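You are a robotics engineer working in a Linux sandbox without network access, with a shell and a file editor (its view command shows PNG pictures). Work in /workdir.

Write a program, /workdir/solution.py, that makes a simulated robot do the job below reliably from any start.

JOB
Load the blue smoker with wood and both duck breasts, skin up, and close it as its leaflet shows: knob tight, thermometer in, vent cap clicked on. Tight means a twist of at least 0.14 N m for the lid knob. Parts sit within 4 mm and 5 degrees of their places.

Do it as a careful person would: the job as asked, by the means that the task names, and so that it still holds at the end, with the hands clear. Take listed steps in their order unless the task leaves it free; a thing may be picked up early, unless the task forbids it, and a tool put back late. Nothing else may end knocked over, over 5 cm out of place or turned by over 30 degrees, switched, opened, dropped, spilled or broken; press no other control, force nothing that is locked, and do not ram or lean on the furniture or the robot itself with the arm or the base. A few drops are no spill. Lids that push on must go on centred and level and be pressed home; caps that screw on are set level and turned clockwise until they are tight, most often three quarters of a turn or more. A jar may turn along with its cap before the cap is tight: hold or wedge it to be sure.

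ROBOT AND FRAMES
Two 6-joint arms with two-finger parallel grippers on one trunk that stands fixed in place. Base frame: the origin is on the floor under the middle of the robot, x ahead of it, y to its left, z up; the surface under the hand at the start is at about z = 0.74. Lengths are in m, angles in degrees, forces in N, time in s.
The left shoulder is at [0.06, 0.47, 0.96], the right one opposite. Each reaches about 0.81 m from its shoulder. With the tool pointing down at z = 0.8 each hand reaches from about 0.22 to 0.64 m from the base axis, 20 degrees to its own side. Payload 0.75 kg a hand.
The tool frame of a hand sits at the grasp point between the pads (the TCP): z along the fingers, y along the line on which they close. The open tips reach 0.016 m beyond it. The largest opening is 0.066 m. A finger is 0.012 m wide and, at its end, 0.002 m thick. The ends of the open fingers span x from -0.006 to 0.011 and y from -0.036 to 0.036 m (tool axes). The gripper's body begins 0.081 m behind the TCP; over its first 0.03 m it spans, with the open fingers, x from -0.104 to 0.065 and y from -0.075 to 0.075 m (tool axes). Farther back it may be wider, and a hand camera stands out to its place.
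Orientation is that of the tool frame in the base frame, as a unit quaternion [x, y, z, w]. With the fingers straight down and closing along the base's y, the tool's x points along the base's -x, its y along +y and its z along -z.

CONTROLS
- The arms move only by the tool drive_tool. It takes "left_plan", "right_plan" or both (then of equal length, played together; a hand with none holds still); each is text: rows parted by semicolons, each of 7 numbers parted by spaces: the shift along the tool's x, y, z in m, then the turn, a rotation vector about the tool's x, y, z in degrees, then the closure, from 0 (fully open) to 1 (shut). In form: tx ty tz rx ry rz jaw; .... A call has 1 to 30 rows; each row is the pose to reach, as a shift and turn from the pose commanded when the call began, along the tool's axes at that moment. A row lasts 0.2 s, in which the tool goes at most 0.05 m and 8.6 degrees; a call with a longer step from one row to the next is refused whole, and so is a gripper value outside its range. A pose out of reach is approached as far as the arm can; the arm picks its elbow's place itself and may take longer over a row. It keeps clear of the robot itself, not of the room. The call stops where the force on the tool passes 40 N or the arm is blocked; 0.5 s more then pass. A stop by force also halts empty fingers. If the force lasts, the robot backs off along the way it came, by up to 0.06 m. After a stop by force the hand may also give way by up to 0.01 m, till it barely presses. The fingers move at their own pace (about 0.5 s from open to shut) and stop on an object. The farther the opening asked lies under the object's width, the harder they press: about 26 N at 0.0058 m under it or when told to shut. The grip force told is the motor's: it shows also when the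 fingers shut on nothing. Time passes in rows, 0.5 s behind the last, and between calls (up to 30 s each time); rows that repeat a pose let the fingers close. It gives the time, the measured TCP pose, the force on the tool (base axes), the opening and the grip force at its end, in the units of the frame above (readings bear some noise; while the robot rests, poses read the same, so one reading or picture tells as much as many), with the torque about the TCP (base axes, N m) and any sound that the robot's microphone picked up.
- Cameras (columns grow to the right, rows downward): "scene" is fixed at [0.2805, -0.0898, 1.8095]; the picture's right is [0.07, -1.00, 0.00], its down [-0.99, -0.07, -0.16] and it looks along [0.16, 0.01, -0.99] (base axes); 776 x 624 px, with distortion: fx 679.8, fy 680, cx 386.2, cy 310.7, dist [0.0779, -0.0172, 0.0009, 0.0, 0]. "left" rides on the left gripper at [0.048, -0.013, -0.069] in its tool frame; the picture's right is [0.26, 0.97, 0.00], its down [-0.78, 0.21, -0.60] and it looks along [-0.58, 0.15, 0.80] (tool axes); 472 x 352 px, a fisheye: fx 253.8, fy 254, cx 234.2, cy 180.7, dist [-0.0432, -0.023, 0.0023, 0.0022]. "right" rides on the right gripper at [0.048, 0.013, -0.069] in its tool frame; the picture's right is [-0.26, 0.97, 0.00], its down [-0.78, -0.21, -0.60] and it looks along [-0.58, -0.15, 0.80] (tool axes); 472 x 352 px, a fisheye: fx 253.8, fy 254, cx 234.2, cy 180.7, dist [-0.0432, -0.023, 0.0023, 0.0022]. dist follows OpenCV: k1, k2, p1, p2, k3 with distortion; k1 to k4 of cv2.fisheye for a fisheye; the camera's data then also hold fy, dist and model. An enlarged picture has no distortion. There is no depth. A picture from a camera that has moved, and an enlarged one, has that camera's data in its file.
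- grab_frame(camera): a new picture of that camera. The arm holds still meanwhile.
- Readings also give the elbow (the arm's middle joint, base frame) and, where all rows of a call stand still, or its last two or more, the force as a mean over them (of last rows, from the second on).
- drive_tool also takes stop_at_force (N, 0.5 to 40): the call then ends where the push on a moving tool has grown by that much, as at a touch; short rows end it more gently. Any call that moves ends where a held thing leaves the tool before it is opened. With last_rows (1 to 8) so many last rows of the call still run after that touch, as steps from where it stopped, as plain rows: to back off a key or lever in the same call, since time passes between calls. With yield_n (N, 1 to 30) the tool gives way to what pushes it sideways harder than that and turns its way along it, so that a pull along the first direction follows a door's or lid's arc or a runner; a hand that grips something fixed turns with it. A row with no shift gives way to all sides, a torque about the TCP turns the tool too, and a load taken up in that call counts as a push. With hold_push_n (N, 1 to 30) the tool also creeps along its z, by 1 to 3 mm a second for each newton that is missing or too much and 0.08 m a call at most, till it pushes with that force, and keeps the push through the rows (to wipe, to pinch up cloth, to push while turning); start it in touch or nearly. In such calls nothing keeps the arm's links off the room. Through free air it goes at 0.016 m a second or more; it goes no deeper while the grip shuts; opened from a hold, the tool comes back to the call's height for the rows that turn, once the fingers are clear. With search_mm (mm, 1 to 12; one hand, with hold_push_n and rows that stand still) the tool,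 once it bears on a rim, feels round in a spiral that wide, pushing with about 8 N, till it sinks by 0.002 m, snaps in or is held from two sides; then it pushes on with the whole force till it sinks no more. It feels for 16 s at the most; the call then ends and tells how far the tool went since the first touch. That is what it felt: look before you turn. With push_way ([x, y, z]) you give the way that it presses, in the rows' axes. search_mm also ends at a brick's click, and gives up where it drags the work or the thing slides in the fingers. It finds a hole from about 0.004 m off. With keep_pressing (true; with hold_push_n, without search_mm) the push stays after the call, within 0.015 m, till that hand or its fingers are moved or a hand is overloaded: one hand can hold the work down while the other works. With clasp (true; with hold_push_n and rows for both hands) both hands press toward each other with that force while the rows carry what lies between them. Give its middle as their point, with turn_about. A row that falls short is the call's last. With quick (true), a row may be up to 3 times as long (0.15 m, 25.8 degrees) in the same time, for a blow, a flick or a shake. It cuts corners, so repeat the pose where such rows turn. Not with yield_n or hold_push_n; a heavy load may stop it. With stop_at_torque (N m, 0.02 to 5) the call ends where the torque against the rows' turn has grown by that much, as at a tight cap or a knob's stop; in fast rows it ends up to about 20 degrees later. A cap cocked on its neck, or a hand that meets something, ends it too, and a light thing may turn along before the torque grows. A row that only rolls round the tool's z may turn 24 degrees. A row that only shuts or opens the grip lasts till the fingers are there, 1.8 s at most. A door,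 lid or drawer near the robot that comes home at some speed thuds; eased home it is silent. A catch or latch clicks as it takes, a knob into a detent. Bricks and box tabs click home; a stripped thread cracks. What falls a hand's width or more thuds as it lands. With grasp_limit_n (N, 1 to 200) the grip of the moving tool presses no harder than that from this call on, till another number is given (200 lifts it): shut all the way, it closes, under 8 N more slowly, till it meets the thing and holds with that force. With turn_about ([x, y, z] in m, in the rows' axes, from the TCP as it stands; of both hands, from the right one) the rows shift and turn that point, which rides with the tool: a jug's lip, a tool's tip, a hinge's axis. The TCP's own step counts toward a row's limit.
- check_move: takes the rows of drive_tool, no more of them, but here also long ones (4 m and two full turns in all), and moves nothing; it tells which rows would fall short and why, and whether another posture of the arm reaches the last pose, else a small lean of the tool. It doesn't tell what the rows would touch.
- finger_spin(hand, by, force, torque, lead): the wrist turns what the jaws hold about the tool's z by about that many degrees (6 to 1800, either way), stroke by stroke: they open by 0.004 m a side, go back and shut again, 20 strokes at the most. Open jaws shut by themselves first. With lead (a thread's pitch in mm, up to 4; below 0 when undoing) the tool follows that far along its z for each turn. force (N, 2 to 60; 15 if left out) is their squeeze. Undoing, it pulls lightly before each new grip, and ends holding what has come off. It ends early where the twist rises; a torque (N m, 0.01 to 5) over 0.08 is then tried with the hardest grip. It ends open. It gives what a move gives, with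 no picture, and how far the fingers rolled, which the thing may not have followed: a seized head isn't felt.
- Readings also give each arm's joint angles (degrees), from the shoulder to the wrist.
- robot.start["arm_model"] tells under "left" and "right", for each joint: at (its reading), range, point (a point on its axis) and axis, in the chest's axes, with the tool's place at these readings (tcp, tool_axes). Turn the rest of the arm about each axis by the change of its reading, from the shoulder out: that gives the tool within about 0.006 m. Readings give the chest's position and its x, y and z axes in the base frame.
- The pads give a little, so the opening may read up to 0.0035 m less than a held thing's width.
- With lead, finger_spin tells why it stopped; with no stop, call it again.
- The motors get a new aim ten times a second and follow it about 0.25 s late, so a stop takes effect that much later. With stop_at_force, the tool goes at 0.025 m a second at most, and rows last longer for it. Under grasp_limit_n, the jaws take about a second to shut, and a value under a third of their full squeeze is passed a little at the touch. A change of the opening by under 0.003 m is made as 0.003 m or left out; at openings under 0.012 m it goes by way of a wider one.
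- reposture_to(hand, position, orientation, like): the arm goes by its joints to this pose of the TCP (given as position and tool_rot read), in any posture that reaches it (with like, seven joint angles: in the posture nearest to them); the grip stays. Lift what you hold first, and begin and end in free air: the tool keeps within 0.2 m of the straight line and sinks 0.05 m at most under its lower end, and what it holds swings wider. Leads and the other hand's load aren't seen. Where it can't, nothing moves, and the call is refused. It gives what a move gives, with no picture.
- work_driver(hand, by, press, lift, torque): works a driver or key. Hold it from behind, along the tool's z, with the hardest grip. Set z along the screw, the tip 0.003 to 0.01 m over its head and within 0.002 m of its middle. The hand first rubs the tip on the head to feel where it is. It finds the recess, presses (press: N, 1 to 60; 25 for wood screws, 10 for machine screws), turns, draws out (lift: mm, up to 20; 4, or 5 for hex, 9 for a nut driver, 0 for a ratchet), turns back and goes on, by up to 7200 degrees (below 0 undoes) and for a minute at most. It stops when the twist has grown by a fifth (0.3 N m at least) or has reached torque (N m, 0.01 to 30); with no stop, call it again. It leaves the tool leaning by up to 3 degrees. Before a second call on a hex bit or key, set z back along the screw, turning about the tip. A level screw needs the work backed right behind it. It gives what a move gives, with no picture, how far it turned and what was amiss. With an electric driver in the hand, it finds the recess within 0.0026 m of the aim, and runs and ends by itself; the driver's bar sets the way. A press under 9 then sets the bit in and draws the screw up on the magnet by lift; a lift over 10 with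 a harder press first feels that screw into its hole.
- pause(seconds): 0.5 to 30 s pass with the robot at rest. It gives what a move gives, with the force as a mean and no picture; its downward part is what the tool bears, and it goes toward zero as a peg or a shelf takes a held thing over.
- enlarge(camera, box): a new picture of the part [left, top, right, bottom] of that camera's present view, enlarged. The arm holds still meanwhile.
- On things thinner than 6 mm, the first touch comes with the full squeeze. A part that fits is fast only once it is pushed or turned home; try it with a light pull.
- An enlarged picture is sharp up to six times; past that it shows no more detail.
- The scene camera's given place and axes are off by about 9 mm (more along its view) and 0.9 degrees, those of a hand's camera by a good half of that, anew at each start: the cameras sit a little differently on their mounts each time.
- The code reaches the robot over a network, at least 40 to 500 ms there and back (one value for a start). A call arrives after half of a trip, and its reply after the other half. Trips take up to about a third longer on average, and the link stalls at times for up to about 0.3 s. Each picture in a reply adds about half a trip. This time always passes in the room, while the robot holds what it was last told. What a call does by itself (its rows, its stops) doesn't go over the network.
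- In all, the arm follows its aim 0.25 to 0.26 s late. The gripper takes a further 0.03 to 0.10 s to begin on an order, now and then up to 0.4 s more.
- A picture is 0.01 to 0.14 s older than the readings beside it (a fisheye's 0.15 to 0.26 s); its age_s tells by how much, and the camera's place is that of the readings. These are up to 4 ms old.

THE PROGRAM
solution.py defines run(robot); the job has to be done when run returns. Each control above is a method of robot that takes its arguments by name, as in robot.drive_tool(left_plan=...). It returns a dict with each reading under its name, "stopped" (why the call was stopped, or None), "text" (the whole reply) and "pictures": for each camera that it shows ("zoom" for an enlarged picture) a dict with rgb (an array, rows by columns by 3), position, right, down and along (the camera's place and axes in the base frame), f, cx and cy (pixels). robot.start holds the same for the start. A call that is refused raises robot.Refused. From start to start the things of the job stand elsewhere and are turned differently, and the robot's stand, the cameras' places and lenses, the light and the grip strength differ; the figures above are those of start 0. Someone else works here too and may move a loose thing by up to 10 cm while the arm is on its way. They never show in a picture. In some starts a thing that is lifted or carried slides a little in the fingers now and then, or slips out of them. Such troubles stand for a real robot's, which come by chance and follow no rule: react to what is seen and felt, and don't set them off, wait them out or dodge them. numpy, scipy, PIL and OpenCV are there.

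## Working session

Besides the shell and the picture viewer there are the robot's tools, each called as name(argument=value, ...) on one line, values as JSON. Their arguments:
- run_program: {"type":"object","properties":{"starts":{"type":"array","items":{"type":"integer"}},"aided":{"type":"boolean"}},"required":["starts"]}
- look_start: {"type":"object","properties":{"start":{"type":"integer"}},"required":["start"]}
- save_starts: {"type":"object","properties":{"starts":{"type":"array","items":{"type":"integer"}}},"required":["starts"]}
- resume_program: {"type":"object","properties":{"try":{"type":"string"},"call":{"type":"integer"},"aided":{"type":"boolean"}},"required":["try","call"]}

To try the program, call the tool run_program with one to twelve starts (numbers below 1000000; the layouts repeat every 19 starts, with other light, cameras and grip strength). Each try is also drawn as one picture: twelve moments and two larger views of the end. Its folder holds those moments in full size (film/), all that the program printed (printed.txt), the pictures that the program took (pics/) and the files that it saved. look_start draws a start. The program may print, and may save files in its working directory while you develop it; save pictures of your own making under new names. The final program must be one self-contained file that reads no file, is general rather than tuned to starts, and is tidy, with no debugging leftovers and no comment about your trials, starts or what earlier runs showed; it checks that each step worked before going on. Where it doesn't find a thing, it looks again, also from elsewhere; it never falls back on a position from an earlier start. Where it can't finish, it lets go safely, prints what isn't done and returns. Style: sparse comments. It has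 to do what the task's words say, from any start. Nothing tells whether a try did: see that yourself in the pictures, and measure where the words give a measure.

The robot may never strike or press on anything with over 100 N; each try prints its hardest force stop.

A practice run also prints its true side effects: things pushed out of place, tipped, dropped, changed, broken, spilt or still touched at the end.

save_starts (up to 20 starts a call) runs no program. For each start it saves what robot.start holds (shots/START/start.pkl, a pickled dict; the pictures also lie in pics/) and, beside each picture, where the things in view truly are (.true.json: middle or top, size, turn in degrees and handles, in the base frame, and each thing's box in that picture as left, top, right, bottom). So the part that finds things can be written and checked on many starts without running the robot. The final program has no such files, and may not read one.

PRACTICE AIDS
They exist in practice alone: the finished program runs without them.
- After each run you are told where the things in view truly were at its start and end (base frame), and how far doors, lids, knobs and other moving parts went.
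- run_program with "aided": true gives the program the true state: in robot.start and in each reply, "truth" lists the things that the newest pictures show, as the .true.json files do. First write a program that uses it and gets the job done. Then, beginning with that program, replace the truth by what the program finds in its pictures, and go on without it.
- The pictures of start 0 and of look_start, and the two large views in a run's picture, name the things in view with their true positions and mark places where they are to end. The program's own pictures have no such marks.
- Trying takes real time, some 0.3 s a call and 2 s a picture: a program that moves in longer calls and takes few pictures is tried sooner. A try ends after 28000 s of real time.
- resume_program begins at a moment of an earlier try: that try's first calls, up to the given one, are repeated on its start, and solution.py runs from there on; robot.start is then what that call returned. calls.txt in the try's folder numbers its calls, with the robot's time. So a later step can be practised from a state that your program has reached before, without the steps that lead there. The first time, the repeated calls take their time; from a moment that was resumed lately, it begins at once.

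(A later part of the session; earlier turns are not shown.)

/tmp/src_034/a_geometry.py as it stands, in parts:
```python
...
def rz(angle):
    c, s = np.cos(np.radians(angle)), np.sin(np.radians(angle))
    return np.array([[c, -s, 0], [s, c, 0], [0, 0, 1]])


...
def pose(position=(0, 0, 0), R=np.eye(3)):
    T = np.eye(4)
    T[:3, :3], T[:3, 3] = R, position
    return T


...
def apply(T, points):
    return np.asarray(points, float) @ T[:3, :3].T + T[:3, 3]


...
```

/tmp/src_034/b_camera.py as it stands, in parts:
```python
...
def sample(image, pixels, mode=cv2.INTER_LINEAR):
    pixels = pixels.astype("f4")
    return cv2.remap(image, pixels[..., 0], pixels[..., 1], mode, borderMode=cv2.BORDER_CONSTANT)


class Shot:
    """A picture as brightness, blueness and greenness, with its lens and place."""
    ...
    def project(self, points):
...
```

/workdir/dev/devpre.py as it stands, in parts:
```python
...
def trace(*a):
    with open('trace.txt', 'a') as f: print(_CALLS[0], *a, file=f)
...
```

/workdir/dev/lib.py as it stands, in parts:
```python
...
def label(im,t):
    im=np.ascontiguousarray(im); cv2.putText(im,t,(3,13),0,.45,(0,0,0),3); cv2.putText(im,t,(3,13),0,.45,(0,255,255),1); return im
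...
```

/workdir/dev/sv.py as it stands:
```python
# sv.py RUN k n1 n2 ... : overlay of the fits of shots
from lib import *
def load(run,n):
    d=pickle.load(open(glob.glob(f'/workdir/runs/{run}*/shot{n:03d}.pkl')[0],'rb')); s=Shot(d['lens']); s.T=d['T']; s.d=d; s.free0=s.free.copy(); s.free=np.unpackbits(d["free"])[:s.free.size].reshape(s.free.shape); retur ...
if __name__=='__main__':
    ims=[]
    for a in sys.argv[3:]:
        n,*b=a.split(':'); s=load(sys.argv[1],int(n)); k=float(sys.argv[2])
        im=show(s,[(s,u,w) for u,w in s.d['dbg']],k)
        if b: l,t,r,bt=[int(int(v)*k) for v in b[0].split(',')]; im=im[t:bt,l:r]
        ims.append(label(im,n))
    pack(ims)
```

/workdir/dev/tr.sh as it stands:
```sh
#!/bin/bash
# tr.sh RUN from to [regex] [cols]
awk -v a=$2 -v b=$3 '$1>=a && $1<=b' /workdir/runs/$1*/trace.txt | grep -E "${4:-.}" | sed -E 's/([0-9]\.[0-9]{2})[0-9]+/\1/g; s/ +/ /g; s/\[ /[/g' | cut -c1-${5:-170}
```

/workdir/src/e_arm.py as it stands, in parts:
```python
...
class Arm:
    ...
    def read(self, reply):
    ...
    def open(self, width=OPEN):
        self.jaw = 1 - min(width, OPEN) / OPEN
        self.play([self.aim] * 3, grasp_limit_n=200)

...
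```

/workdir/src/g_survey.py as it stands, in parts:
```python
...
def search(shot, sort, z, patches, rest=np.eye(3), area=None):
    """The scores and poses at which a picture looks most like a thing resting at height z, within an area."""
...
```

```bash
cd /workdir/dev && cat devpre.py | head -80; ./tr.sh 036_start100 395 460 "fit grid|AUDIT|audit|true|REST|look|zoom|GRASP|LEVEL" 190 | head -90
```

```text
import pickle, time, os
np.set_printoptions(precision=1, suppress=True, linewidth=200)
DBG = []; _N = [0]; _TRUTH = []; _T0 = time.time()
NAMES={'smoker pan':'pan','cherry wood block':'block','drip guard':'guard','wire smoker grid':'grid','cured duck breast':'duck','smoker lid':'lid','lid thermometer':'thermometer','lid knob':'knob','vent cap':'cap','thermometer stand':'stand','narrow meat board':'board'}
_CALLS = [0]; _JOB = [None]
def trace(*a):
    with open('trace.txt', 'a') as f: print(_CALLS[0], *a, file=f)
def brief(r):
    t = r['text'].split('\n'); i = [k for k, l in enumerate(t) if l.startswith('chest axes')]
    return ' | '.join(l for l in (t[i[0] + 1:] if i else t) if not l.startswith(('truth', 'stops so far')))[:400]
def mark(shot):
    _N[0] += 1; shot.n = _N[0]; return _N[0]
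def keep(shot):
    if shot is None: return
    pickle.dump(dict(lens=shot.lens, T=shot.T, free=np.packbits(shot.free), dbg=[(u, w) for s, u, w in DBG if s is shot], truth=list(_TRUTH), state={t.name: (t.sort, t.place(), t.parent and t.parent.name) for t in _JOB[0].things.values()}, arms=[(a.q, a.width, a.place()) for a in _JOB[0].arms]), open('shot%03d.pkl' % shot.n, 'wb')); DBG.clear()
def tpose(t): return flat(t['centre'][0]*1000, t['centre'][1]*1000, t['yaw'], t['foot_top_z'][0]*1000)
def true_of(thing):
    c = [t for t in _TRUTH if NAMES.get(t['name']) == thing.sort]
    return min(c, key=lambda t: norm(np.array(t['centre'][:2]) * 1000 - thing.place()[:2, 3])) if c else None
def audit(world, thing, other):
    mid = lambda t: apply(t.place(), [0, 0, t.kind.size[2] / 2])
    a = true_of(thing); b = true_of(other) if isinstance(other, Thing) else None
    if not a: return
    e = mid(thing) - np.array(a['centre']) * 1000; dy = yaw_of(thing.place()) - a['yaw']; rel = ''
    if b:
        e = e - (mid(other) - np.array(b['centre']) * 1000); dy -= yaw_of(other.place()) - b['yaw']
        rel = 'true rel %s yaw %.1f' % (rz(-b['yaw']) @ (np.array(a['centre']) - b['centre']) * 1000 + [0, 0, (other.kind.size[2] - thing.kind.size[2]) / 2], wrap(a['yaw'] - b['yaw']))
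    trace('  AUDIT', thing.name, 'vs', other.name if b else 'world', 'err', e, 'yaw %.1f' % wrap(dy, 180), 'tilt est %.1f true' % tilt_of(thing.place()), a['tilt'], rel)
class Spy:
    def __init__(s, robot): s.robot = robot; s.start = robot.start; s.Refused = robot.Refused; _TRUTH[:] = robot.start.get('truth', [])
    def __getattr__(s, name):
        def call(**k):
            r = getattr(s.robot, name)(**k); _CALLS[0] += 1
            if 'truth' in r and r.get('pictures'): _TRUTH[:] = r['truth']
            return r
        return call
def seed_truth(job, truth, noise=0):
    count = {}
    for t in truth:
        sort = NAMES.get(t['name'])
        if not sort: continue
        count[sort] = count.get(sort, 0) + 1
        name = f'{sort} {count[sort]}' if sort in ('block', 'duck') else sort
        th = job.things[name]; th.attach(None, tpose(t), [1.5, 1.5, .3, .1, .1, 1.5])
    if not job.things['board'].found:
        a, b = (job.things[f'duck {k}'].place() for k in (1, 2)); m = (a + b)[:3, 3] / 2; d = (a - b)[:2, 3] * np.sign(b[1, 3] - a[1, 3])
        th = job.things['board']; th.attach(None, flat(m[0], m[1], np.degrees(np.arctan2(d[1], d[0]))), [1.5, 1.5, .3, .1, .1, 1.5])
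    for n in ('cap', 'thermometer'):
        th = job.things[n]; th.rest(job.things['stand'], th.place()[2, 3] - TABLE, .7, 1)
def save_state(job, tag):
    d = dict(calls=_CALLS[0], belief=job.belief.__dict__, things=[(t.name, {k: v for k, v in t.__dict__.items() if k not in ('belief', 'kind', 'parent', 'origin', 'sighting')}, t.parent and t.parent.name) for t in job.things.values()],
             arms=[{k: (v and v.name if k == 'held' else v) for k, v in a.__dict__.items() if k not in ('robot', 'belief', 'reply', 'hold')} for a in job.arms],
             job={k: v for k, v in job.__dict__.items() if isinstance(v, (np.ndarray, float, int, str)) and k != 'tones'}, lens=job.overview.lens)
    pickle.dump(d, open('state%03d.pkl' % _CALLS[0], 'wb')); trace('STATE', tag)
def load_state(cls, robot, run, call):
    import glob
    d = pickle.load(open(glob.glob('/workdir/runs/%s*/state%03d.pkl' % (run, call))[0], 'rb'))
    robot.start = dict(robot.start, pictures={'scene': d['lens']}); job = cls(robot); job.belief.__dict__.update(d['belief']); job.__dict__.update(d['job']); _CALLS[0] = d['calls']
    for n, v, _ in d['things']: job.things[n].__dict__.update(v)
    every = job.things | {a.name: a for a in job.arms}
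    for n, _, p in d['things']: job.things[n].parent = every.get(p)
    if job.things['pan'].parent: job.things['lid'].kind = CLOSED
    for a, v in zip(job.arms, d['arms']): a.__dict__.update(v); a.held = every.get(a.held); a.reply = robot.start
    return job
396 look right #130 at [588.1 -204. 765.2] q [21.2 57.5 56. 18.6 59. 103.4]
396 fit grid ok 0.9 187 [0.2 -0.1 0.6 -0. -0. -0. ] sd [0.5 0.6 0.6 0.2 0.2 0.2]
396 fit grid ok 0.58 127 [0.2 0. 0.3 0. -0. -0. ] sd [0.5 0.6 0.6 0.2 0.2 0.2]
396 fit grid ok 0.69 145 [0.2 -0.1 0.4 0. 0. -0. ] sd [0.5 0.6 0.6 0.2 0.2 0.2]
396 AUDIT grid vs world err [-4.1 3.8 0.9] yaw 0.5 tilt est 0.1 true 0 
399 look right #131 at [587.7 -205. 786.5] q [21.1 55.4 56. 18.2 61.3 104.1]
399 fit grid ok 0.97 182 [-0. -0.5 0.6 0.2 -0.2 -0. ] sd [1. 1.3 1.3 2.1 1.5 1.5]
402 look right #132 at [297.8 -10.5 842.4] q [59.3 30.3 92.5 12.8 39.6 140.6]
402 fit grid ok 0.77 147 [-0. 0. 0.4 -0. 0.2 -0. ] sd [0.4 0.5 0.5 0.6 0.4 0.3]
402 AUDIT grid vs pan err [0.4 -3.9 -0.9] yaw -0.4 tilt est 0.5 true 1 true rel [-2. 0. 80.] yaw -1.0
403 zoom #133
403 fit grid ok 0.58 79 [-0.1 2.5 -0. 0. 0. 0.2] sd [2.8 2.5 2.8 0.7 0.7 1. ]
403 AUDIT grid vs pan err [0.3 -2.6 -0.9] yaw -0.8 tilt est 0.4 true 1 true rel [-2. 0. 80.] yaw -1.0
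405 look right #134 at [297.9 -7.8 841.7] q [59.2 30.4 92.4 13.7 39.3 138. ]
405 fit grid ok 0.73 137 [0.1 -0.7 -0. -0. 0.1 -0.1] sd [1.3 1.2 0.7 0.6 0.4 0.5]
405 AUDIT grid vs pan err [0.2 -2.7 -0.1] yaw -1.4 tilt est 0.3 true 1 true rel [-3. 0. 79.] yaw 1.0
406 zoom #135
406 fit grid ok 0.52 72 [0.2 -0.2 -0.5 -0. 0. -0.1] sd [1.6 1.5 2.3 0.7 0.6 0.8]
406 AUDIT grid vs pan err [0.4 -2.8 -0.4] yaw -1.5 tilt est 0.3 true 1 true rel [-3. 0. 79.] yaw 1.0
411 look right #136 at [297.6 -8.3 828.8] q [59. 31.6 93.1 14.9 37.6 136. ]
411 fit grid ok 0.44 95 [-0.3 0. -0.2 0.1 0.1 -0. ] sd [0.6 0.7 0.6 0.6 0.4 0.4]
411 fit grid ok 0.44 96 [-0.3 0. -0.2 0.1 0.2 -0. ] sd [0.8 2.1 2.1 3.1 0.7 0.7]
411 fit grid ok 0.46 97 [-0.3 -1.5 -0.2 0.2 0.1 -0.1] sd [1.4 5. 5. 7.5 1.6 1.6]
411 fit grid ok 0.45 94 [-0.2 0.1 -0.5 -0.5 0.4 0.3] sd [2.8 11. 11. 16.5 3.4 3.3]
411 AUDIT grid vs pan err [1.2 -1.6 -1.1] yaw -3.4 tilt est 0.6 true 1 true rel [-2. -1. 67.] yaw 2.0
412 zoom #137
412 fit grid BAD 0.47 69 [0. 0.4 0.2 -0. 0.1 -0.3] sd [1.6 1.5 1.9 0.7 0.6 0.8]
412 AUDIT grid vs pan err [1.2 -1.6 -1.1] yaw -3.4 tilt est 0.6 true 1 true rel [-2. -1. 67.] yaw 2.0
416 look right #138 at [297.2 -9.1 829.7] q [59.1 31.5 93.1 14.7 38. 134.8]
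416 fit grid ok 0.5 108 [-0.1 -0.1 -0.1 -0.1 -0. 0.1] sd [1.6 1.5 0.8 0.7 0.5 0.8]
416 AUDIT grid vs pan err [1.5 0.8 -1.6] yaw -3.6 tilt est 0.2 true 1 true rel [-1. -1. 68.] yaw 3.0
417 zoom #139
417 fit grid BAD 0.46 68 [-0.1 0.1 0.2 -0. 0.1 -0.3] sd [2.5 2.4 2.6 0.8 0.8 1. ]
417 AUDIT grid vs pan err [1.5 0.8 -1.6] yaw -3.6 tilt est 0.2 true 1 true rel [-1. -1. 68.] yaw 3.0
421 look right #140 at [298. -10.9 830. ] q [58.7 31.4 93.2 15.1 38.5 133.7]
421 fit grid ok 0.59 119 [0.1 0.1 0.1 0.1 -0. -0.1] sd [1.6 1.5 0.8 0.7 0.5 0.8]
421 AUDIT grid vs pan err [1.8 0.6 -1.3] yaw -4.0 tilt est 0.1 true 0 true rel [1. -1. 68.] yaw 4.0
422 zoom #141
422 fit grid ok 0.57 78 [-0.2 -0. 0.1 -0. 0. -0.2] sd [2.4 2.4 2.1 0.8 0.7 1. ]
422 AUDIT grid vs pan err [1.7 0.6 -1.3] yaw -4.1 tilt est 0.1 true 0 true rel [1. -1. 68.] yaw 4.0
424 REST grid 14.15
429 look right #142 at [296.2 -11.7 828.4] q [58.9 31.4 93.3 15. 38.6 133.9]
429 fit grid ok 0.53 107 [0. -0.2 -0. -0.3 -0.1 0.1] sd [1.2 1.2 0.7 0.7 0.4 0.5]
429 AUDIT grid vs pan err [3.9 3.6 -0.5] yaw -5.5 tilt est 0.4 true 1 true rel [2. -3. 67.] yaw 4.0
430 zoom #143
430 fit grid ok 0.6 69 [-0.2 -0.5 -0.1 0. -0.1 0.1] sd [2.4 2.4 2.2 0.9 0.8 0.9]
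430 AUDIT grid vs pan err [3.7 3.4 -0.6] yaw -5.4 tilt est 0.4 true 1 true rel [2. -3. 67.] yaw 4.0
432 look right #144 at [295.9 -12.5 829.3] q [58.6 31.5 93.3 15.7 39.1 132.1]
432 fit grid ok 0.54 110 [0.2 0.2 0.2 -0.1 0. -0.1] sd [1.2 1.2 0.7 0.7 0.4 0.5]
432 AUDIT grid vs pan err [3.2 3.4 0.3] yaw -5.4 tilt est 0.6 true 1 true rel [3. -3. 66.] yaw 5.0
433 zoom #145
433 fit grid ok 0.6 72 [0. -0. 0.1 -0. -0.1 -0. ] sd [1.6 1.5 2.1 0.9 0.8 0.8]
433 AUDIT grid vs pan err [3. 3.4 0.3] yaw -5.4 tilt est 0.5 true 1 true rel [3. -3. 66.] yaw 5.0
435 REST grid 15.06
438 look right #146 at [295.7 -12.7 830.6] q [58.5 31.1 94. 16.4 38.2 130.7]
438 fit grid ok 0.54 109 [-0. 0.2 0.2 -0.2 -0.1 0. ] sd [0.6 0.7 0.6 0.7 0.4 0.4]
438 AUDIT grid vs pan err [2.7 3.8 -0.1] yaw -5.0 tilt est 0.3 true 0 true rel [3. -3. 68.] yaw 5.0
439 zoom #147
439 fit grid ok 0.57 68 [0.4 -0.1 0. 0. -0.1 0.2] sd [1.6 1.5 2. 0.8 0.7 0.8]
439 AUDIT grid vs pan err [3. 3.6 -0.2] yaw -4.8 tilt est 0.5 true 0 true rel [3. -3. 68.] yaw 5.0
441 REST grid 14.95
446 look right #148 at [295.7 -12.7 830.9] q [58.5 31.2 93.6 16.4 38.8 130.8]
446 fit grid ok 0.56 115 [-0.3 0.1 0.2 -0.2 0.1 -0.1] sd [0.6 0.7 0.6 0.7 0.4 0.4]
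446 AUDIT grid vs pan err [2.8 3.9 -0.8] yaw -4.9 tilt est 0.3 true 0 true rel [3. -3. 69.] yaw 5.0
447 zoom #149
447 fit grid ok 0.53 62 [0.5 -0.1 0.1 0. -0. -0. ] sd [1.6 1.5 1.9 0.8 0.7 0.8]
447 AUDIT grid vs pan err [3.1 3.8 -0.8] yaw -5.0 tilt est 0.2 true 0 true rel [3. -3. 69.] yaw 5.0
449 REST grid 15.13
452 look right #150 at [295.6 -13.6 828.9] q [58.4 31.3 94.1 17.1 38.2 130.2]
452 fit grid ok 0.55 108 [-0.4 0.1 0.3 0. 0. -0.1] sd [0.6 0.6 0.6 0.7 0.4 0.4]
452 AUDIT grid vs pan err [2.6 3. -0.6] yaw -5.1 tilt est 0.2 true 0 true rel [3. -3. 67.] yaw 5.0
453 zoom #151
453 fit grid ok 0.6 68 [-0.1 -0.1 0. 0. -0.1 0. ] sd [1.6 1.5 1.9 0.7 0.6 0.8]
453 AUDIT grid vs pan err [2.4 3. -0.6] yaw -5.1 tilt est 0.2 true 0 true rel [3. -3. 67.] yaw 5.0
455 REST grid 15.01
458 look right #152 at [297. -11.4 845. ] q [58.4 29.7 93.5 16.6 39.5 131.4]
458 fit grid ok 0.75 136 [0. -0.1 0.3 -0.5 -0. 0.1] sd [0.6 0.7 0.6 0.7 0.4 0.3]
```

```bash
cd /workdir/dev && ./tr.sh 036_start100 400 424 "fit|look|zoom|play|miss" 150 | head -70; python3 sv.py 036_start100 1.45 132 136 142 143
```

```text
400 play right 8 dev [0.1 3.3 0.8 -0. -0.4 -0.5] F [0.3 0.5 -8.9] w 2.2 {} 
400 miss [0.4 0.2 -0.7 -0. -0.2 0.1] q [0. 0.1 -0. -0.1 -0.1 -0.2] way [1 1 1 1 0 0]
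401 play right 30 dev [-0.1 0.4 0.6 -0.3 0.5 0.4] F [-6.4 -13.5 0.7] w 2.2 {} 
401 miss [-0. -0.3 0.7 -0.2 0.1 -0.4] q [0. -0. -0.2 -0.3 0.3 0.7] way [0 0 1 1 1 0]
402 look right #132 at [297.8 -10.5 842.4] q [59.3 30.3 92.5 12.8 39.6 140.6]
402 fit grid ok 0.77 147 [-0. 0. 0.4 -0. 0.2 -0. ] sd [0.4 0.5 0.5 0.6 0.4 0.3]
402 fit pan BAD 0.98 10 [-0.1 -0. -0. -0. 0. 0. ] sd [1.3 1.4 1.1 0.3 0.3 0.4]
402 fit pan ok 0.82 30 [-0. 2.1 0.2 0. -0. 1. ] sd [4.7 4.8 2.3 0.6 0.6 4. ]
403 zoom #133
403 fit grid ok 0.58 79 [-0.1 2.5 -0. 0. 0. 0.2] sd [2.8 2.5 2.8 0.7 0.7 1. ]
403 fit pan BAD 0.85 162 [-0. -2.6 0.8 0. 0. -1.6] sd [4. 2.3 1.6 0.2 0.2 2.7]
404 play right 5 dev [0.2 0.2 0.7 -0.1 0.1 0.2] F [-4. -6.1 2.6] w 2.2 {} 
404 miss [0.1 0.9 1.9 0.3 -0.1 -0.1] q [0. -0.2 0. 0.2 -0.2 0. ] way [1 0 1 0 1 1]
405 look right #134 at [297.9 -7.8 841.7] q [59.2 30.4 92.4 13.7 39.3 138. ]
405 fit grid ok 0.73 137 [0.1 -0.7 -0. -0. 0.1 -0.1] sd [1.3 1.2 0.7 0.6 0.4 0.5]
405 fit pan BAD 0.52 9 [-0. -0. -0. -0. 0. 0.] sd [4.1 2.2 1.6 0.6 0.5 2.6]
405 fit pan BAD 0.73 7 [0.1 -2.2 -0.1 -0. 0. -3.8] sd [6.1 5.1 2.6 0.8 0.7 4.8]
406 zoom #135
406 fit grid ok 0.52 72 [0.2 -0.2 -0.5 -0. 0. -0.1] sd [1.6 1.5 2.3 0.7 0.6 0.8]
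406 fit pan BAD 0.71 133 [0.2 -2.1 0.9 0. 0. -1.2] sd [4. 2.2 1.6 0.2 0.2 2.6]
407 play right 5 dev [-0.1 0.3 -0.1 -0.2 0.2 0.4] F [2.9 3.5 4.6] w 2.2 {} 
407 miss [-1.2 -1. -1.8 -0.2 0.3 -0.2] q [0.1 0.1 0.2 0. 0. 0.3] way [0 0 0 0 1 1]
408 play right 3 dev [0. 2.8 0.2 0.1 0.2 0.3] F [5.1 10.6 -7.2] w 2.2 {} 
408 miss [-1.9 -0.9 -1.9 -0.2 0.3 -0.1] q [0.1 0.1 0.3 0.2 -0. 0. ] way [0 1 0 1 1 1]
409 play right 4 dev [0.1 2.8 0.2 0.1 0.6 -0.2] F [3. 6. -6.4] w 2.2 {} 
409 miss [-0.4 -1. 0.1 -0.1 0.3 0.2] q [-0.1 -0. -0. 0.3 0.4 -0.4] way [1 1 0 0 1 1]
410 play right 3 dev [-0.2 2.7 0.1 0.1 0.6 -0.3] F [2.3 3.7 -7.1] w 2.2 {} 
410 miss [-0.1 -0.6 0.3 -0.1 0.1 0.1] q [-0.1 -0. -0. 0.1 0.3 -0.2] way [0 1 0 1 1 0]
411 look right #136 at [297.6 -8.3 828.8] q [59. 31.6 93.1 14.9 37.6 136. ]
411 fit grid ok 0.44 95 [-0.3 0. -0.2 0.1 0.1 -0. ] sd [0.6 0.7 0.6 0.6 0.4 0.4]
411 fit grid ok 0.44 96 [-0.3 0. -0.2 0.1 0.2 -0. ] sd [0.8 2.1 2.1 3.1 0.7 0.7]
411 fit grid ok 0.46 97 [-0.3 -1.5 -0.2 0.2 0.1 -0.1] sd [1.4 5. 5. 7.5 1.6 1.6]
411 fit grid ok 0.45 94 [-0.2 0.1 -0.5 -0.5 0.4 0.3] sd [2.8 11. 11. 16.5 3.4 3.3]
411 fit pan ok 0.53 25 [-0.2 -1.3 -0.1 -0. -0. 1.5] sd [4.1 2.2 1.4 0.5 0.5 2.6]
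412 zoom #137
412 fit grid BAD 0.47 69 [0. 0.4 0.2 -0. 0.1 -0.3] sd [1.6 1.5 1.9 0.7 0.6 0.8]
412 fit pan BAD 0.25 49 [0.8 0.8 0.3 -0. 0. -1. ] sd [1.4 0.7 1.6 0.2 0.2 0.6]
413 play right 3 dev [-0.2 2.7 0.2 0. -0.1 -0.1] F [3.7 6.4 -8.3] w 2.2 {} 
413 miss [-0.4 -0.3 0.2 -0.1 0. 0.2] q [0. -0. 0. -0. 0.2 -0.2] way [0 1 0 1 0 1]
414 play right 3 dev [-0.1 2.6 0.2 -0.1 0.6 -0.2] F [3.2 3.1 -7.4] w 2.2 {} 
414 miss [-0.5 -0.6 0.2 -0.2 0.1 0.1] q [0. -0.1 -0. -0.1 0.3 0. ] way [0 1 0 1 1 0]
415 play right 2 dev [-0.1 2.6 0.2 -0.1 0.7 -0.2] F [2.2 4.6 -6.7] w 2.2 {} 
415 miss [-0.5 -0.3 0.2 -0.1 0.1 0.1] q [0. -0. -0. -0. 0.2 -0. ] way [0 1 0 1 1 0]
416 look right #138 at [297.2 -9.1 829.7] q [59.1 31.5 93.1 14.7 38. 134.8]
416 fit grid ok 0.5 108 [-0.1 -0.1 -0.1 -0.1 -0. 0.1] sd [1.6 1.5 0.8 0.7 0.5 0.8]
416 fit pan BAD 0.37 19 [-0.1 0.1 -0.1 -0. -0. -0.1] sd [1.1 0.7 1. 0.5 0.5 0.6]
416 fit pan ok 0.67 28 [-1.2 -2.4 0.1 0. 0. 0.7] sd [4.7 4.6 2.2 0.7 0.7 4.1]
417 zoom #139
417 fit grid BAD 0.46 68 [-0.1 0.1 0.2 -0. 0.1 -0.3] sd [2.5 2.4 2.6 0.8 0.8 1. ]
417 fit pan BAD 0.86 153 [1.2 -0. 0.5 0. -0. -3.8] sd [2.9 2.1 1.6 0.2 0.2 1. ]
418 play right 3 dev [0.2 2.5 0.1 -0.3 -0.3 0.1] F [5.4 10.7 -6.9] w 2.2 {} 
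418 miss [-0.4 0.6 0.7 0.1 -0.1 0.1] q [0.1 -0.1 -0. -0.1 -0. 0.1] way [1 1 0 0 0 1]
419 play right 2 dev [0.3 2.5 0.1 -0.3 -0.4 0.1] F [5.4 9.9 -7.6] w 2.2 {} 
419 miss [-0.4 0.6 0.2 0.1 -0.1 0.1] q [0.1 -0. 0. 0. -0.1 -0. ] way [1 1 0 0 0 1]
420 play right 3 dev [0. 2.5 0.2 0.2 -0.4 -0.6] F [6.6 12. -7.2] w 2.2 {} 
420 miss [1. -0.5 0. 0.1 -0. 0. ] q [-0.2 -0. 0.1 0.2 -0.1 -0.4] way [1 1 0 1 0 0]
421 look right #140 at [298. -10.9 830. ] q [58.7 31.4 93.2 15.1 38.5 133.7]
421 fit grid ok 0.59 119 [0.1 0.1 0.1 0.1 -0. -0.1] sd [1.6 1.5 0.8 0.7 0.5 0.8]
421 fit pan ok 0.46 28 [0.3 -0. 0.4 0. 0. -0.1] sd [2.4 1.2 1.9 0.7 0.7 0.9]
422 zoom #141
422 fit grid ok 0.57 78 [-0.2 -0. 0.1 -0. 0. -0.2] sd [2.4 2.4 2.1 0.8 0.7 1. ]
422 fit pan BAD 0.87 170 [1. 0.1 0.4 -0. -0. -3.6] sd [1.9 1.3 1.6 0.2 0.2 0.7]
423 play right 4 dev [-0.2 0.4 0.3 0.2 0.2 -0.5] F [-3.9 -5.1 2.9] w 2.2 {} 
423 miss [1.6 -0.2 -0.8 0.1 -0.4 0.4] q [-0.1 0.1 0. -0.1 -0.3 -0.6] way [0 0 0 1 1 1]
424 play right 30 dev [-0.3 -0.1 0.1 0.1 -0.7 -0.5] F [-1.7 -6.1 7.4] w 2.2 {} 
424 miss [3.4 2. 4.9 0.9 -0.4 -0.3] q [-0.2 -0.4 -0.2 0.3 -0.4 -0.2] way [0 0 0 0 0 0]
424 stirred to 9.0 miss [-3.7 -2.3 -5.2 -0.7 0.4 0.3]
```

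View /workdir/dev/v.png

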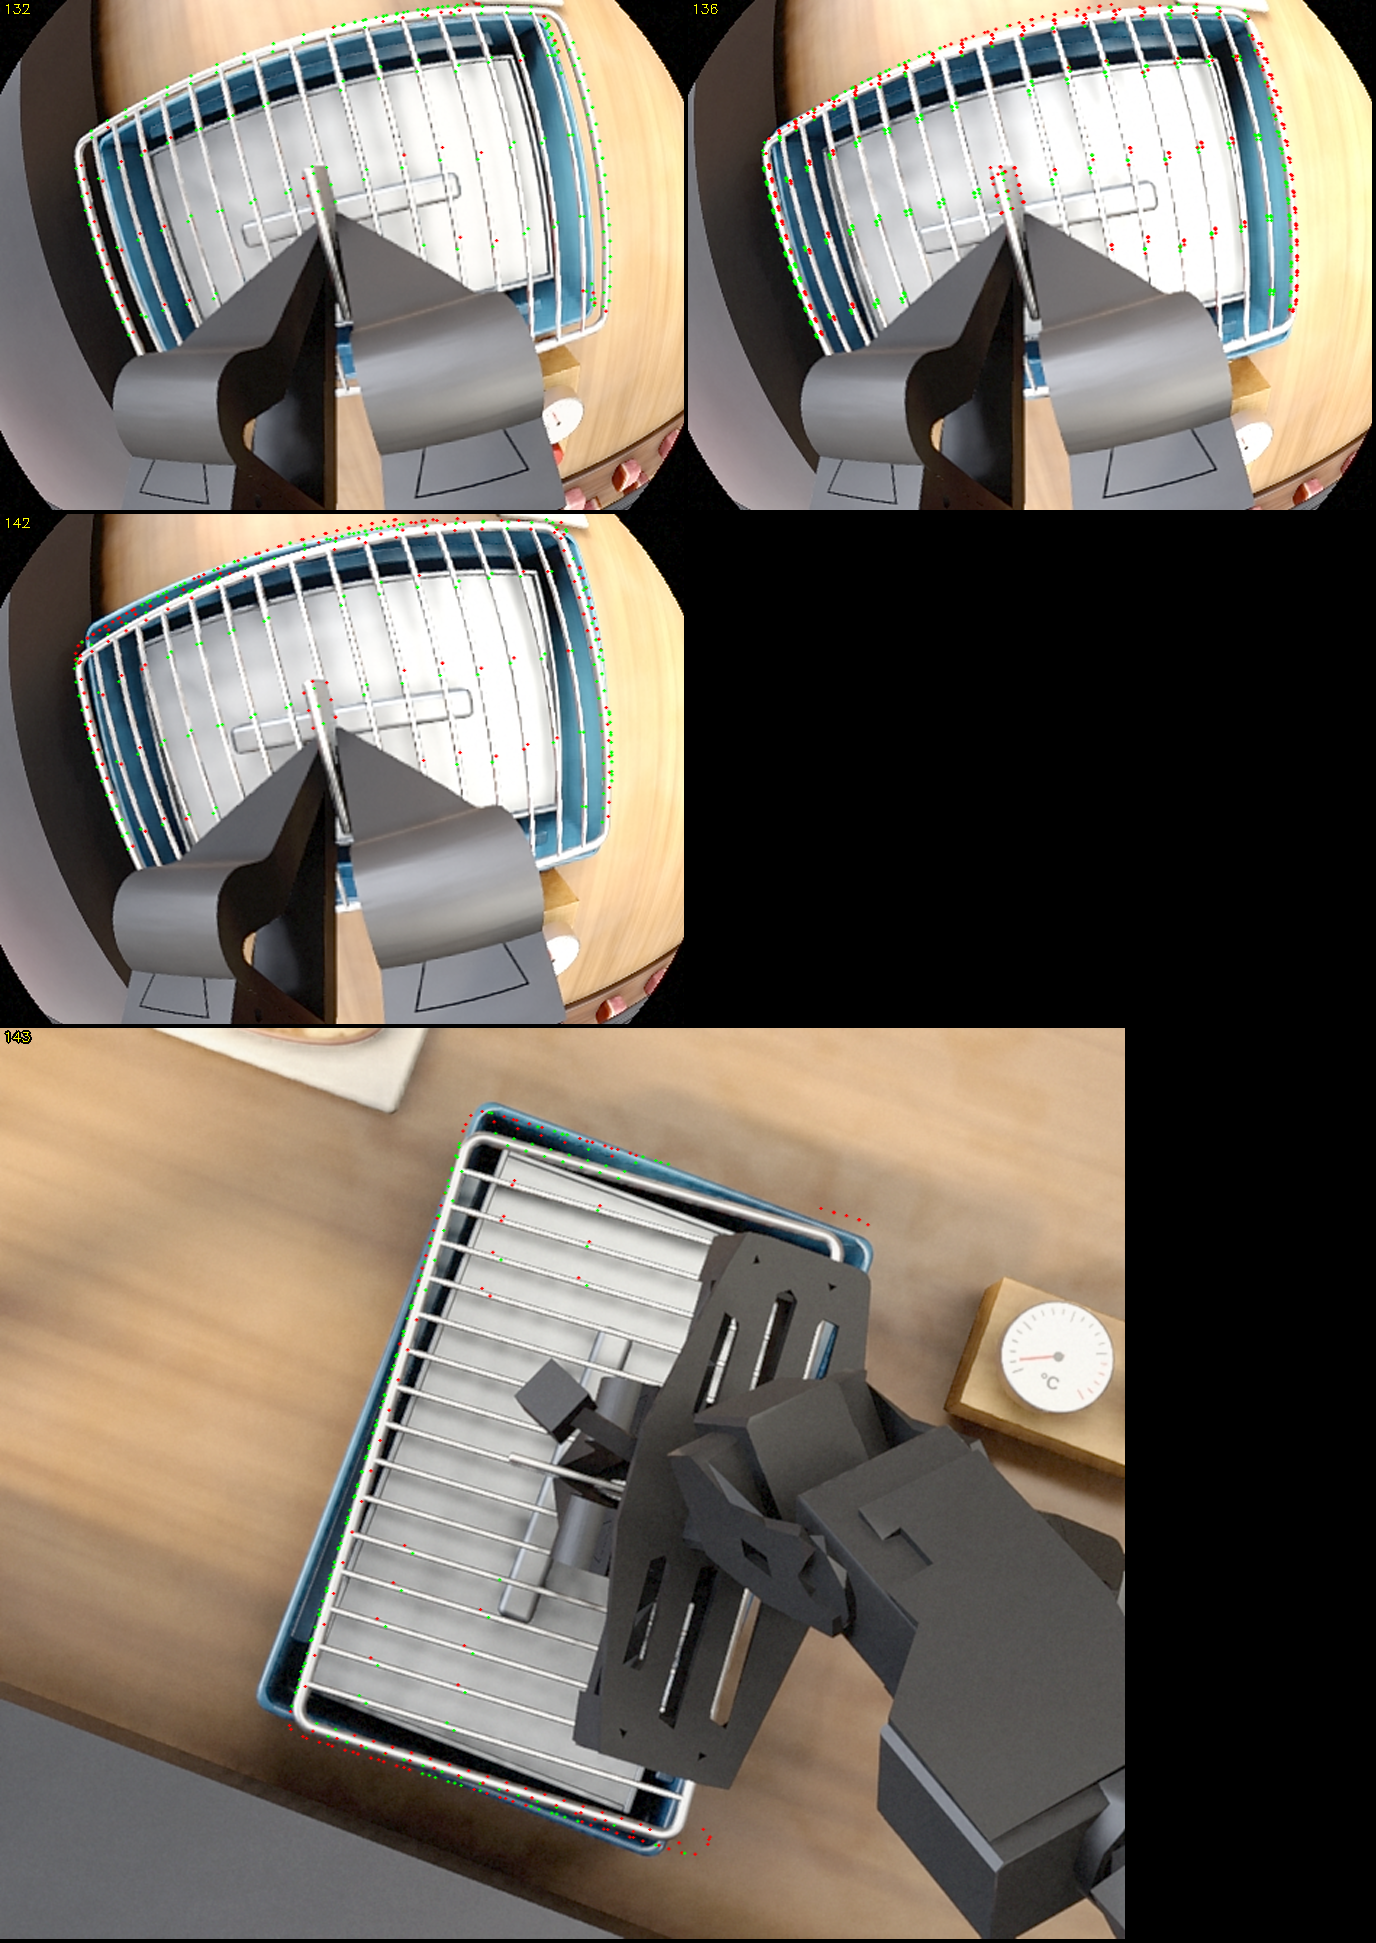

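```bash
cd /workdir/dev && cat > zs2.py <<'EOF'
import re,glob,numpy as np
num=lambda s:[float(x) for x in re.findall(r'-?\d+\.?\d*',s)]
from collections import defaultdict
R=defaultdict(list);H=defaultdict(list)
for d in sorted(glob.glob('/workdir/runs/03[56]*')):
    L=open(d+'/trace.txt').read().split('\n')
    for i,l in enumerate(L):
        m=re.search(r'fit (grid|lid|guard) (ok|BAD)',l)
        if m and 'zoom' in L[i-1] and 'fit pan' in L[i+1] and 'AUDIT' in L[i+2] and 'vs pan' in L[i+2]:
            v=num(L[i+1].split('fit pan')[1]); a=num(L[i+2].split(' err ')[1])
            R[m.group(1)].append((v[0],v[1],np.hypot(v[2],v[3]),v[7],np.hypot(a[0],a[1]),a[3],d[-9:],l.split()[0]))
            j=i-2; hs=[]
            while 'look' not in L[j]:
                if 'fit pan' in L[j]: hs.append(num(L[j].split('fit pan')[1])+['ok' in L[j]])
                j-=1
            H[m.group(1)].append(hs[::-1])
for k,v in R.items():
    a=np.array([x[:6] for x in v]); print(k,len(a)); print(np.percentile(abs(a),[5,25,50,75,95,100],axis=0).round(2))
    print('hand: n fits',np.bincount([len(h) for h in H[k]]),'counts',np.percentile([h[0][1] for h in H[k] if h],[5,25,50,75,95]))
    for x,h in zip(v,H[k]):
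        if x[2]>1.5 or abs(x[3])>1 or x[4]>2.5 or abs(x[5])>1.5: print('  ',np.round(x[:6],2),x[6:],[(q[0],q[1],round(np.hypot(q[2],q[3]),1),q[7],q[-1]) for q in h][-2:]) if 'start100' not in x[6] else 0
EOF
python3 zs2.py | cut -c1-200
```

```text
guard 74
[[6.4000e-01 4.8500e+01 1.0000e-01 0.0000e+00 1.4000e-01 0.0000e+00]
 [7.2000e-01 7.6000e+01 2.2000e-01 0.0000e+00 5.1000e-01 1.0000e-01]
 [7.8000e-01 9.8000e+01 3.2000e-01 5.0000e-02 8.2000e-01 2.0000e-01]
 [8.8000e-01 1.1575e+02 5.1000e-01 1.0000e-01 2.1900e+00 3.0000e-01]
 [9.6000e-01 1.3635e+02 2.6600e+00 3.0000e-01 4.1500e+00 9.3000e-01]
 [9.9000e-01 1.5400e+02 3.8100e+00 8.0000e-01 8.3000e+00 1.4000e+00]]
hand: n fits [ 0 54 20] counts [ 0.   18.75 34.5  52.   69.35]
   [ 0.72 66.    0.28 -0.1   2.62 -0.3 ] ('_start101', '387') [(0.0, 0.0, np.float64(0.0), 0.0, False), (0.0, 0.0, np.float64(0.0), 0.0, False)]
   [ 0.63 64.    2.42  0.    3.01  0.3 ] ('_start101', '412') [(0.34, 28.0, np.float64(0.6), 0.0, False), (0.76, 63.0, np.float64(2.7), -0.5, True)]
   [ 0.66 68.    2.    0.1   3.04  0.3 ] ('_start101', '417') [(0.76, 65.0, np.float64(0.1), 0.0, True)]
   [ 0.64 64.    2.01  0.1   3.04  0.2 ] ('_start101', '420') [(0.77, 66.0, np.float64(0.0), -0.0, True)]
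   [ 0.78 92.    1.9   0.3   2.46  0.1 ] ('_start101', '430') [(0.78, 39.0, np.float64(0.0), -0.0, True)]
   [ 0.75 85.    0.2   0.    2.52 -0.3 ] ('_start103', '392') [(0.0, 0.0, np.float64(0.0), 0.0, False), (0.0, 0.0, np.float64(0.0), 0.0, False)]
   [ 0.79 86.    0.3   0.    2.6  -0.4 ] ('_start103', '395') [(0.0, 0.0, np.float64(0.0), 0.0, False), (0.0, 0.0, np.float64(0.0), 0.0, False)]
   [ 8.00e-01  1.14e+02  1.00e-01 -0.00e+00  2.83e+00  6.00e-01] ('_start103', '399') [(0.73, 34.0, np.float64(0.4), 0.1, True)]
   [  0.78 115.     2.25   0.3    2.75   0.3 ] ('_start103', '427') [(0.44, 35.0, np.float64(0.1), -0.0, True), (0.61, 52.0, np.float64(2.3), -0.3, True)]
   [  0.74 116.     3.1    0.3    3.76   1.  ] ('_start103', '437') [(0.61, 29.0, np.float64(0.5), 0.0, True)]
   [  0.65 102.     3.52   0.3    4.12   1.  ] ('_start103', '442') [(0.63, 31.0, np.float64(0.4), 0.0, True)]
   [ 0.63 97.    3.81  0.3   4.48  1.  ] ('_start103', '447') [(0.63, 33.0, np.float64(0.2), 0.0, True)]
   [ 7.50e-01  1.28e+02  3.20e+00 -1.00e-01  4.21e+00  1.00e-01] ('_start104', '601') [(0.25, 6.0, np.float64(0.6), -0.1, False), (0.76, 34.0, np.float64(1.7), 0.3, True)]
   [  0.75 125.     1.93  -0.3    5.1   -0.2 ] ('_start104', '606') [(0.6, 25.0, np.float64(0.0), 0.0, True)]
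   [  0.76 126.     1.39  -0.8    8.3   -1.4 ] ('_start104', '611') [(0.0, 0.0, np.float64(0.0), -0.0, False), (0.75, 36.0, np.float64(4.8), 0.6, True)]
grid 52
[[2.7000e-01 5.6100e+01 1.0000e-01 0.0000e+00 4.2000e-01 0.0000e+00]
 [7.0000e-01 9.7750e+01 3.0000e-01 0.0000e+00 7.1000e-01 1.0000e-01]
 [8.2000e-01 1.2950e+02 9.6000e-01 1.0000e-01 1.1400e+00 4.5000e-01]
 [8.8000e-01 1.6725e+02 1.4900e+00 1.0000e+00 1.9800e+00 1.3000e+00]
 [9.5000e-01 1.8945e+02 3.5000e+00 1.4900e+00 4.6000e+00 5.0400e+00]
 [9.8000e-01 1.9500e+02 5.9800e+00 3.8000e+00 5.0200e+00 5.4000e+00]]
hand: n fits [ 0 31 21] counts [ 1.1  13.   25.5  36.   45.45]
   [  0.77 172.     2.02  -0.6    1.84  -0.8 ] ('_start101', '476') [(0.53, 10.0, np.float64(0.1), -0.0, False), (0.97, 14.0, np.float64(1.8), 1.0, True)]
   [  0.76 168.     1.55  -0.9    0.81  -1.3 ] ('_start101', '481') [(0.72, 13.0, np.float64(0.0), 0.1, True)]
   [  0.84 187.     0.3   -1.3    1.1   -1.4 ] ('_start105', '459') [(0.28, 22.0, np.float64(0.2), -0.0, False), (0.64, 32.0, np.float64(0.1), 1.6, True)]
   [  0.88 167.     1.43  -0.2    2.9   -0.5 ] ('_start105', '487') [(0.41, 13.0, np.float64(0.1), 0.0, False), (0.52, 6.0, np.float64(1.3), -0.9, False)]
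   [ 0.7  81.    5.98 -1.1   1.3  -1.3 ] ('6_start32', '423') [(0.34, 27.0, np.float64(0.9), -0.0, False), (0.81, 26.0, np.float64(2.6), 1.1, True)]
   [ 0.98 96.    1.46 -1.1   0.45 -1.9 ] ('6_start32', '429') [(0.71, 11.0, np.float64(0.1), 0.0, False), (0.6, 10.0, np.float64(0.2), -0.1, False)]
lid 27
[[ 0.06  1.3   0.    0.    0.27  0.  ]
 [ 0.56 18.    0.1   0.    0.59  0.05]
 [ 0.78 27.    0.2   0.    0.81  0.1 ]
 [ 0.92 36.5   0.41  0.    1.36  0.3 ]
 [ 0.96 42.7   1.47  0.1   3.47  0.47]
 [ 0.98 49.    1.5   0.2   4.6   0.6 ]]
hand: n fits [ 0  0 27] counts [0. 0. 0. 0. 0.]
   [ 0.03  1.    0.1   0.    4.6  -0.1 ] ('_start101', '618') [(0.0, 0.0, np.float64(0.0), 0.0, False), (0.0, 0.0, np.float64(0.0), 0.0, False)]
   [ 0.48 34.    0.3   0.    3.54 -0.  ] ('_start101', '621') [(0.0, 0.0, np.float64(0.0), 0.0, False), (0.0, 0.0, np.float64(0.0), 0.0, False)]
   [ 0.65 24.    0.1   0.    3.31  0.3 ] ('_start105', '624') [(0.0, 0.0, np.float64(0.0), 0.0, False), (0.0, 0.0, np.float64(0.0), 0.0, False)]
   [ 0.94 16.    0.   -0.    2.71  0.  ] ('6_start35', '665') [(0.0, 0.0, np.float64(0.0), 0.0, False), (0.0, 0.0, np.float64(0.0), 0.0, False)]
   [ 0.95 18.    0.   -0.    2.51  0.1 ] ('6_start35', '670') [(0.0, 0.0, np.float64(0.0), 0.0, False), (0.0, 0.0, np.float64(0.0), 0.0, False)]
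```

```bash
cd /workdir/dev && cat lib.py | head -40; cat > dial.py <<'EOF'
from lib import *
from sv import load
ims=[]
for d in sorted(glob.glob('/workdir/runs/036*')):
    run=d.split('/')[-1]; L=open(d+'/trace.txt').read().split('\n')
    got=[]
    for f in sorted(glob.glob(d+'/shot*.pkl')):
        n=int(f[-7:-4]); 
        D=pickle.load(open(f,'rb')); 
        t=[t for t in D['truth'] if t['name']=='lid thermometer']
        if not t: continue
        s=Shot(D['lens']); s.T=D['T']; sort,T,par=D['state']['thermometer']
        c=apply(T,[0,0,52.5]); px=s.project(c[None])[0]; scale=s.lens['f']/norm(c-s.T[:3,3])
        if scale<2 or not (20<px[0]<s.size[0]-20 and 20<px[1]<s.size[1]-20): continue
        U=pose(c,rz(t[0]['yaw']))
        x,y=np.indices((160,160))/4-20
        im=sample(s.lens['rgb'],s.project(apply(U,np.dstack([x,y,0*x]))))
        got.append((s.fisheye,par,label(im.copy(),'%d %s'%(n,str(par)[:3]))))
    z=[g[2] for g in got if not g[0]]; h=[g[2] for g in got if g[0] and g[1] in('left','right')]; a=[g[2] for g in got if g[0] and g[1] not in('left','right')]
    row=z[:1]+z[-1:]+a[:2]+h[:1]+h[-1:]+a[-2:]
    row+= [np.zeros((160,160,3),'u1')]*(8-len(row))
    ims.append(np.hstack(row))
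cv2.imwrite('v.png',np.vstack(ims)[...,::-1])
EOF
python3 dial.py
```

```text
import glob,pickle,sys,json
DBG=[]
for _f in sorted(glob.glob('/workdir/src/[a-y]_*.py')): exec(compile(open(_f).read(),_f,'exec'))
np.set_printoptions(precision=2,suppress=True,linewidth=170)
NAMES={'smoker pan':'pan','cherry wood block':'block','drip guard':'guard','wire smoker grid':'grid','cured duck breast':'duck','smoker lid':'lid','lid thermometer':'thermometer','lid knob':'knob','vent cap':'cap','thermometer stand':'stand','narrow meat board':'board'}
def tpose(t): return flat(t['centre'][0]*1000,t['centre'][1]*1000,t['yaw'],t['foot_top_z'][0]*1000)
def readT(r,h): return pose(np.array(r[h+'_position'])*1000,Rotation.from_quat(r[h+'_tool_rot']).as_matrix())
def readq(r,h):
    side=1 if h=='left' else -1
    q=np.array(r[h+'_joint angles'])[[0,1,3,4,5,6]]*[-side,1,1,-side,1,-side]
    J=jacobian(side,q)/.04; e=between(fk(side,q),readT(r,h))/.04
    return q+np.linalg.solve(J.T@J+np.eye(6)/.035**2,J.T@e)
def show(shot,dbg=(),k=1,gamma=.65,mask=False,crop=0):
    im=(255*(shot.lens['rgb'][:,:,::-1]/255)**gamma).astype('u1')
    if mask: im[shot.free==0]=im[shot.free==0]//2+np.array([60,0,60],'u1')
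    im=cv2.resize(im,None,fx=k,fy=k,interpolation=cv2.INTER_CUBIC if k>1 else cv2.INTER_AREA); U=[]
    for s,u,w in dbg:
        if s is not shot: continue
        U.append(u)
        for x,a in zip(u,w): cv2.circle(im,(int((x[0]+.5)*k*8-4),int((x[1]+.5)*k*8-4)),8,(0,255,0) if a>.3 else (0,0,255),-1,cv2.LINE_AA,3)
    if crop and U:
        U=np.vstack(U)*k; lo=np.maximum(0,U.min(0)-crop).astype(int); hi=(U.max(0)+crop).astype(int); im=im[lo[1]:hi[1],lo[0]:hi[0]]
    return im
def pack(ims,W=1500,out='/workdir/dev/v.png'):
    rows=[];cur=[]
    for i in ims:
        if cur and sum(x.shape[1]+4 for x in cur)+i.shape[1]>W: rows.append(cur);cur=[]
        cur.append(i)
    rows.append(cur); o=[]
    for r in rows:
        H=max(x.shape[0] for x in r); o.append(np.hstack([np.pad(x,((0,H+4-x.shape[0]),(0,4),(0,0))) for x in r]))
    W=max(m.shape[1] for m in o); cv2.imwrite(out,np.vstack([np.pad(m,((0,0),(0,W-m.shape[1]),(0,0))) for m in o]))
def label(im,t):
    im=np.ascontiguousarray(im); cv2.putText(im,t,(3,13),0,.45,(0,0,0),3); cv2.putText(im,t,(3,13),0,.45,(0,255,255),1); return im
exec(open('/workdir/dev/devpre.py').read())
VERB=[0]; np.set_printoptions(precision=2)
def trace(*a):
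    if VERB[0]: print(*a)
def keep(shot): pass
World.focus=None
```

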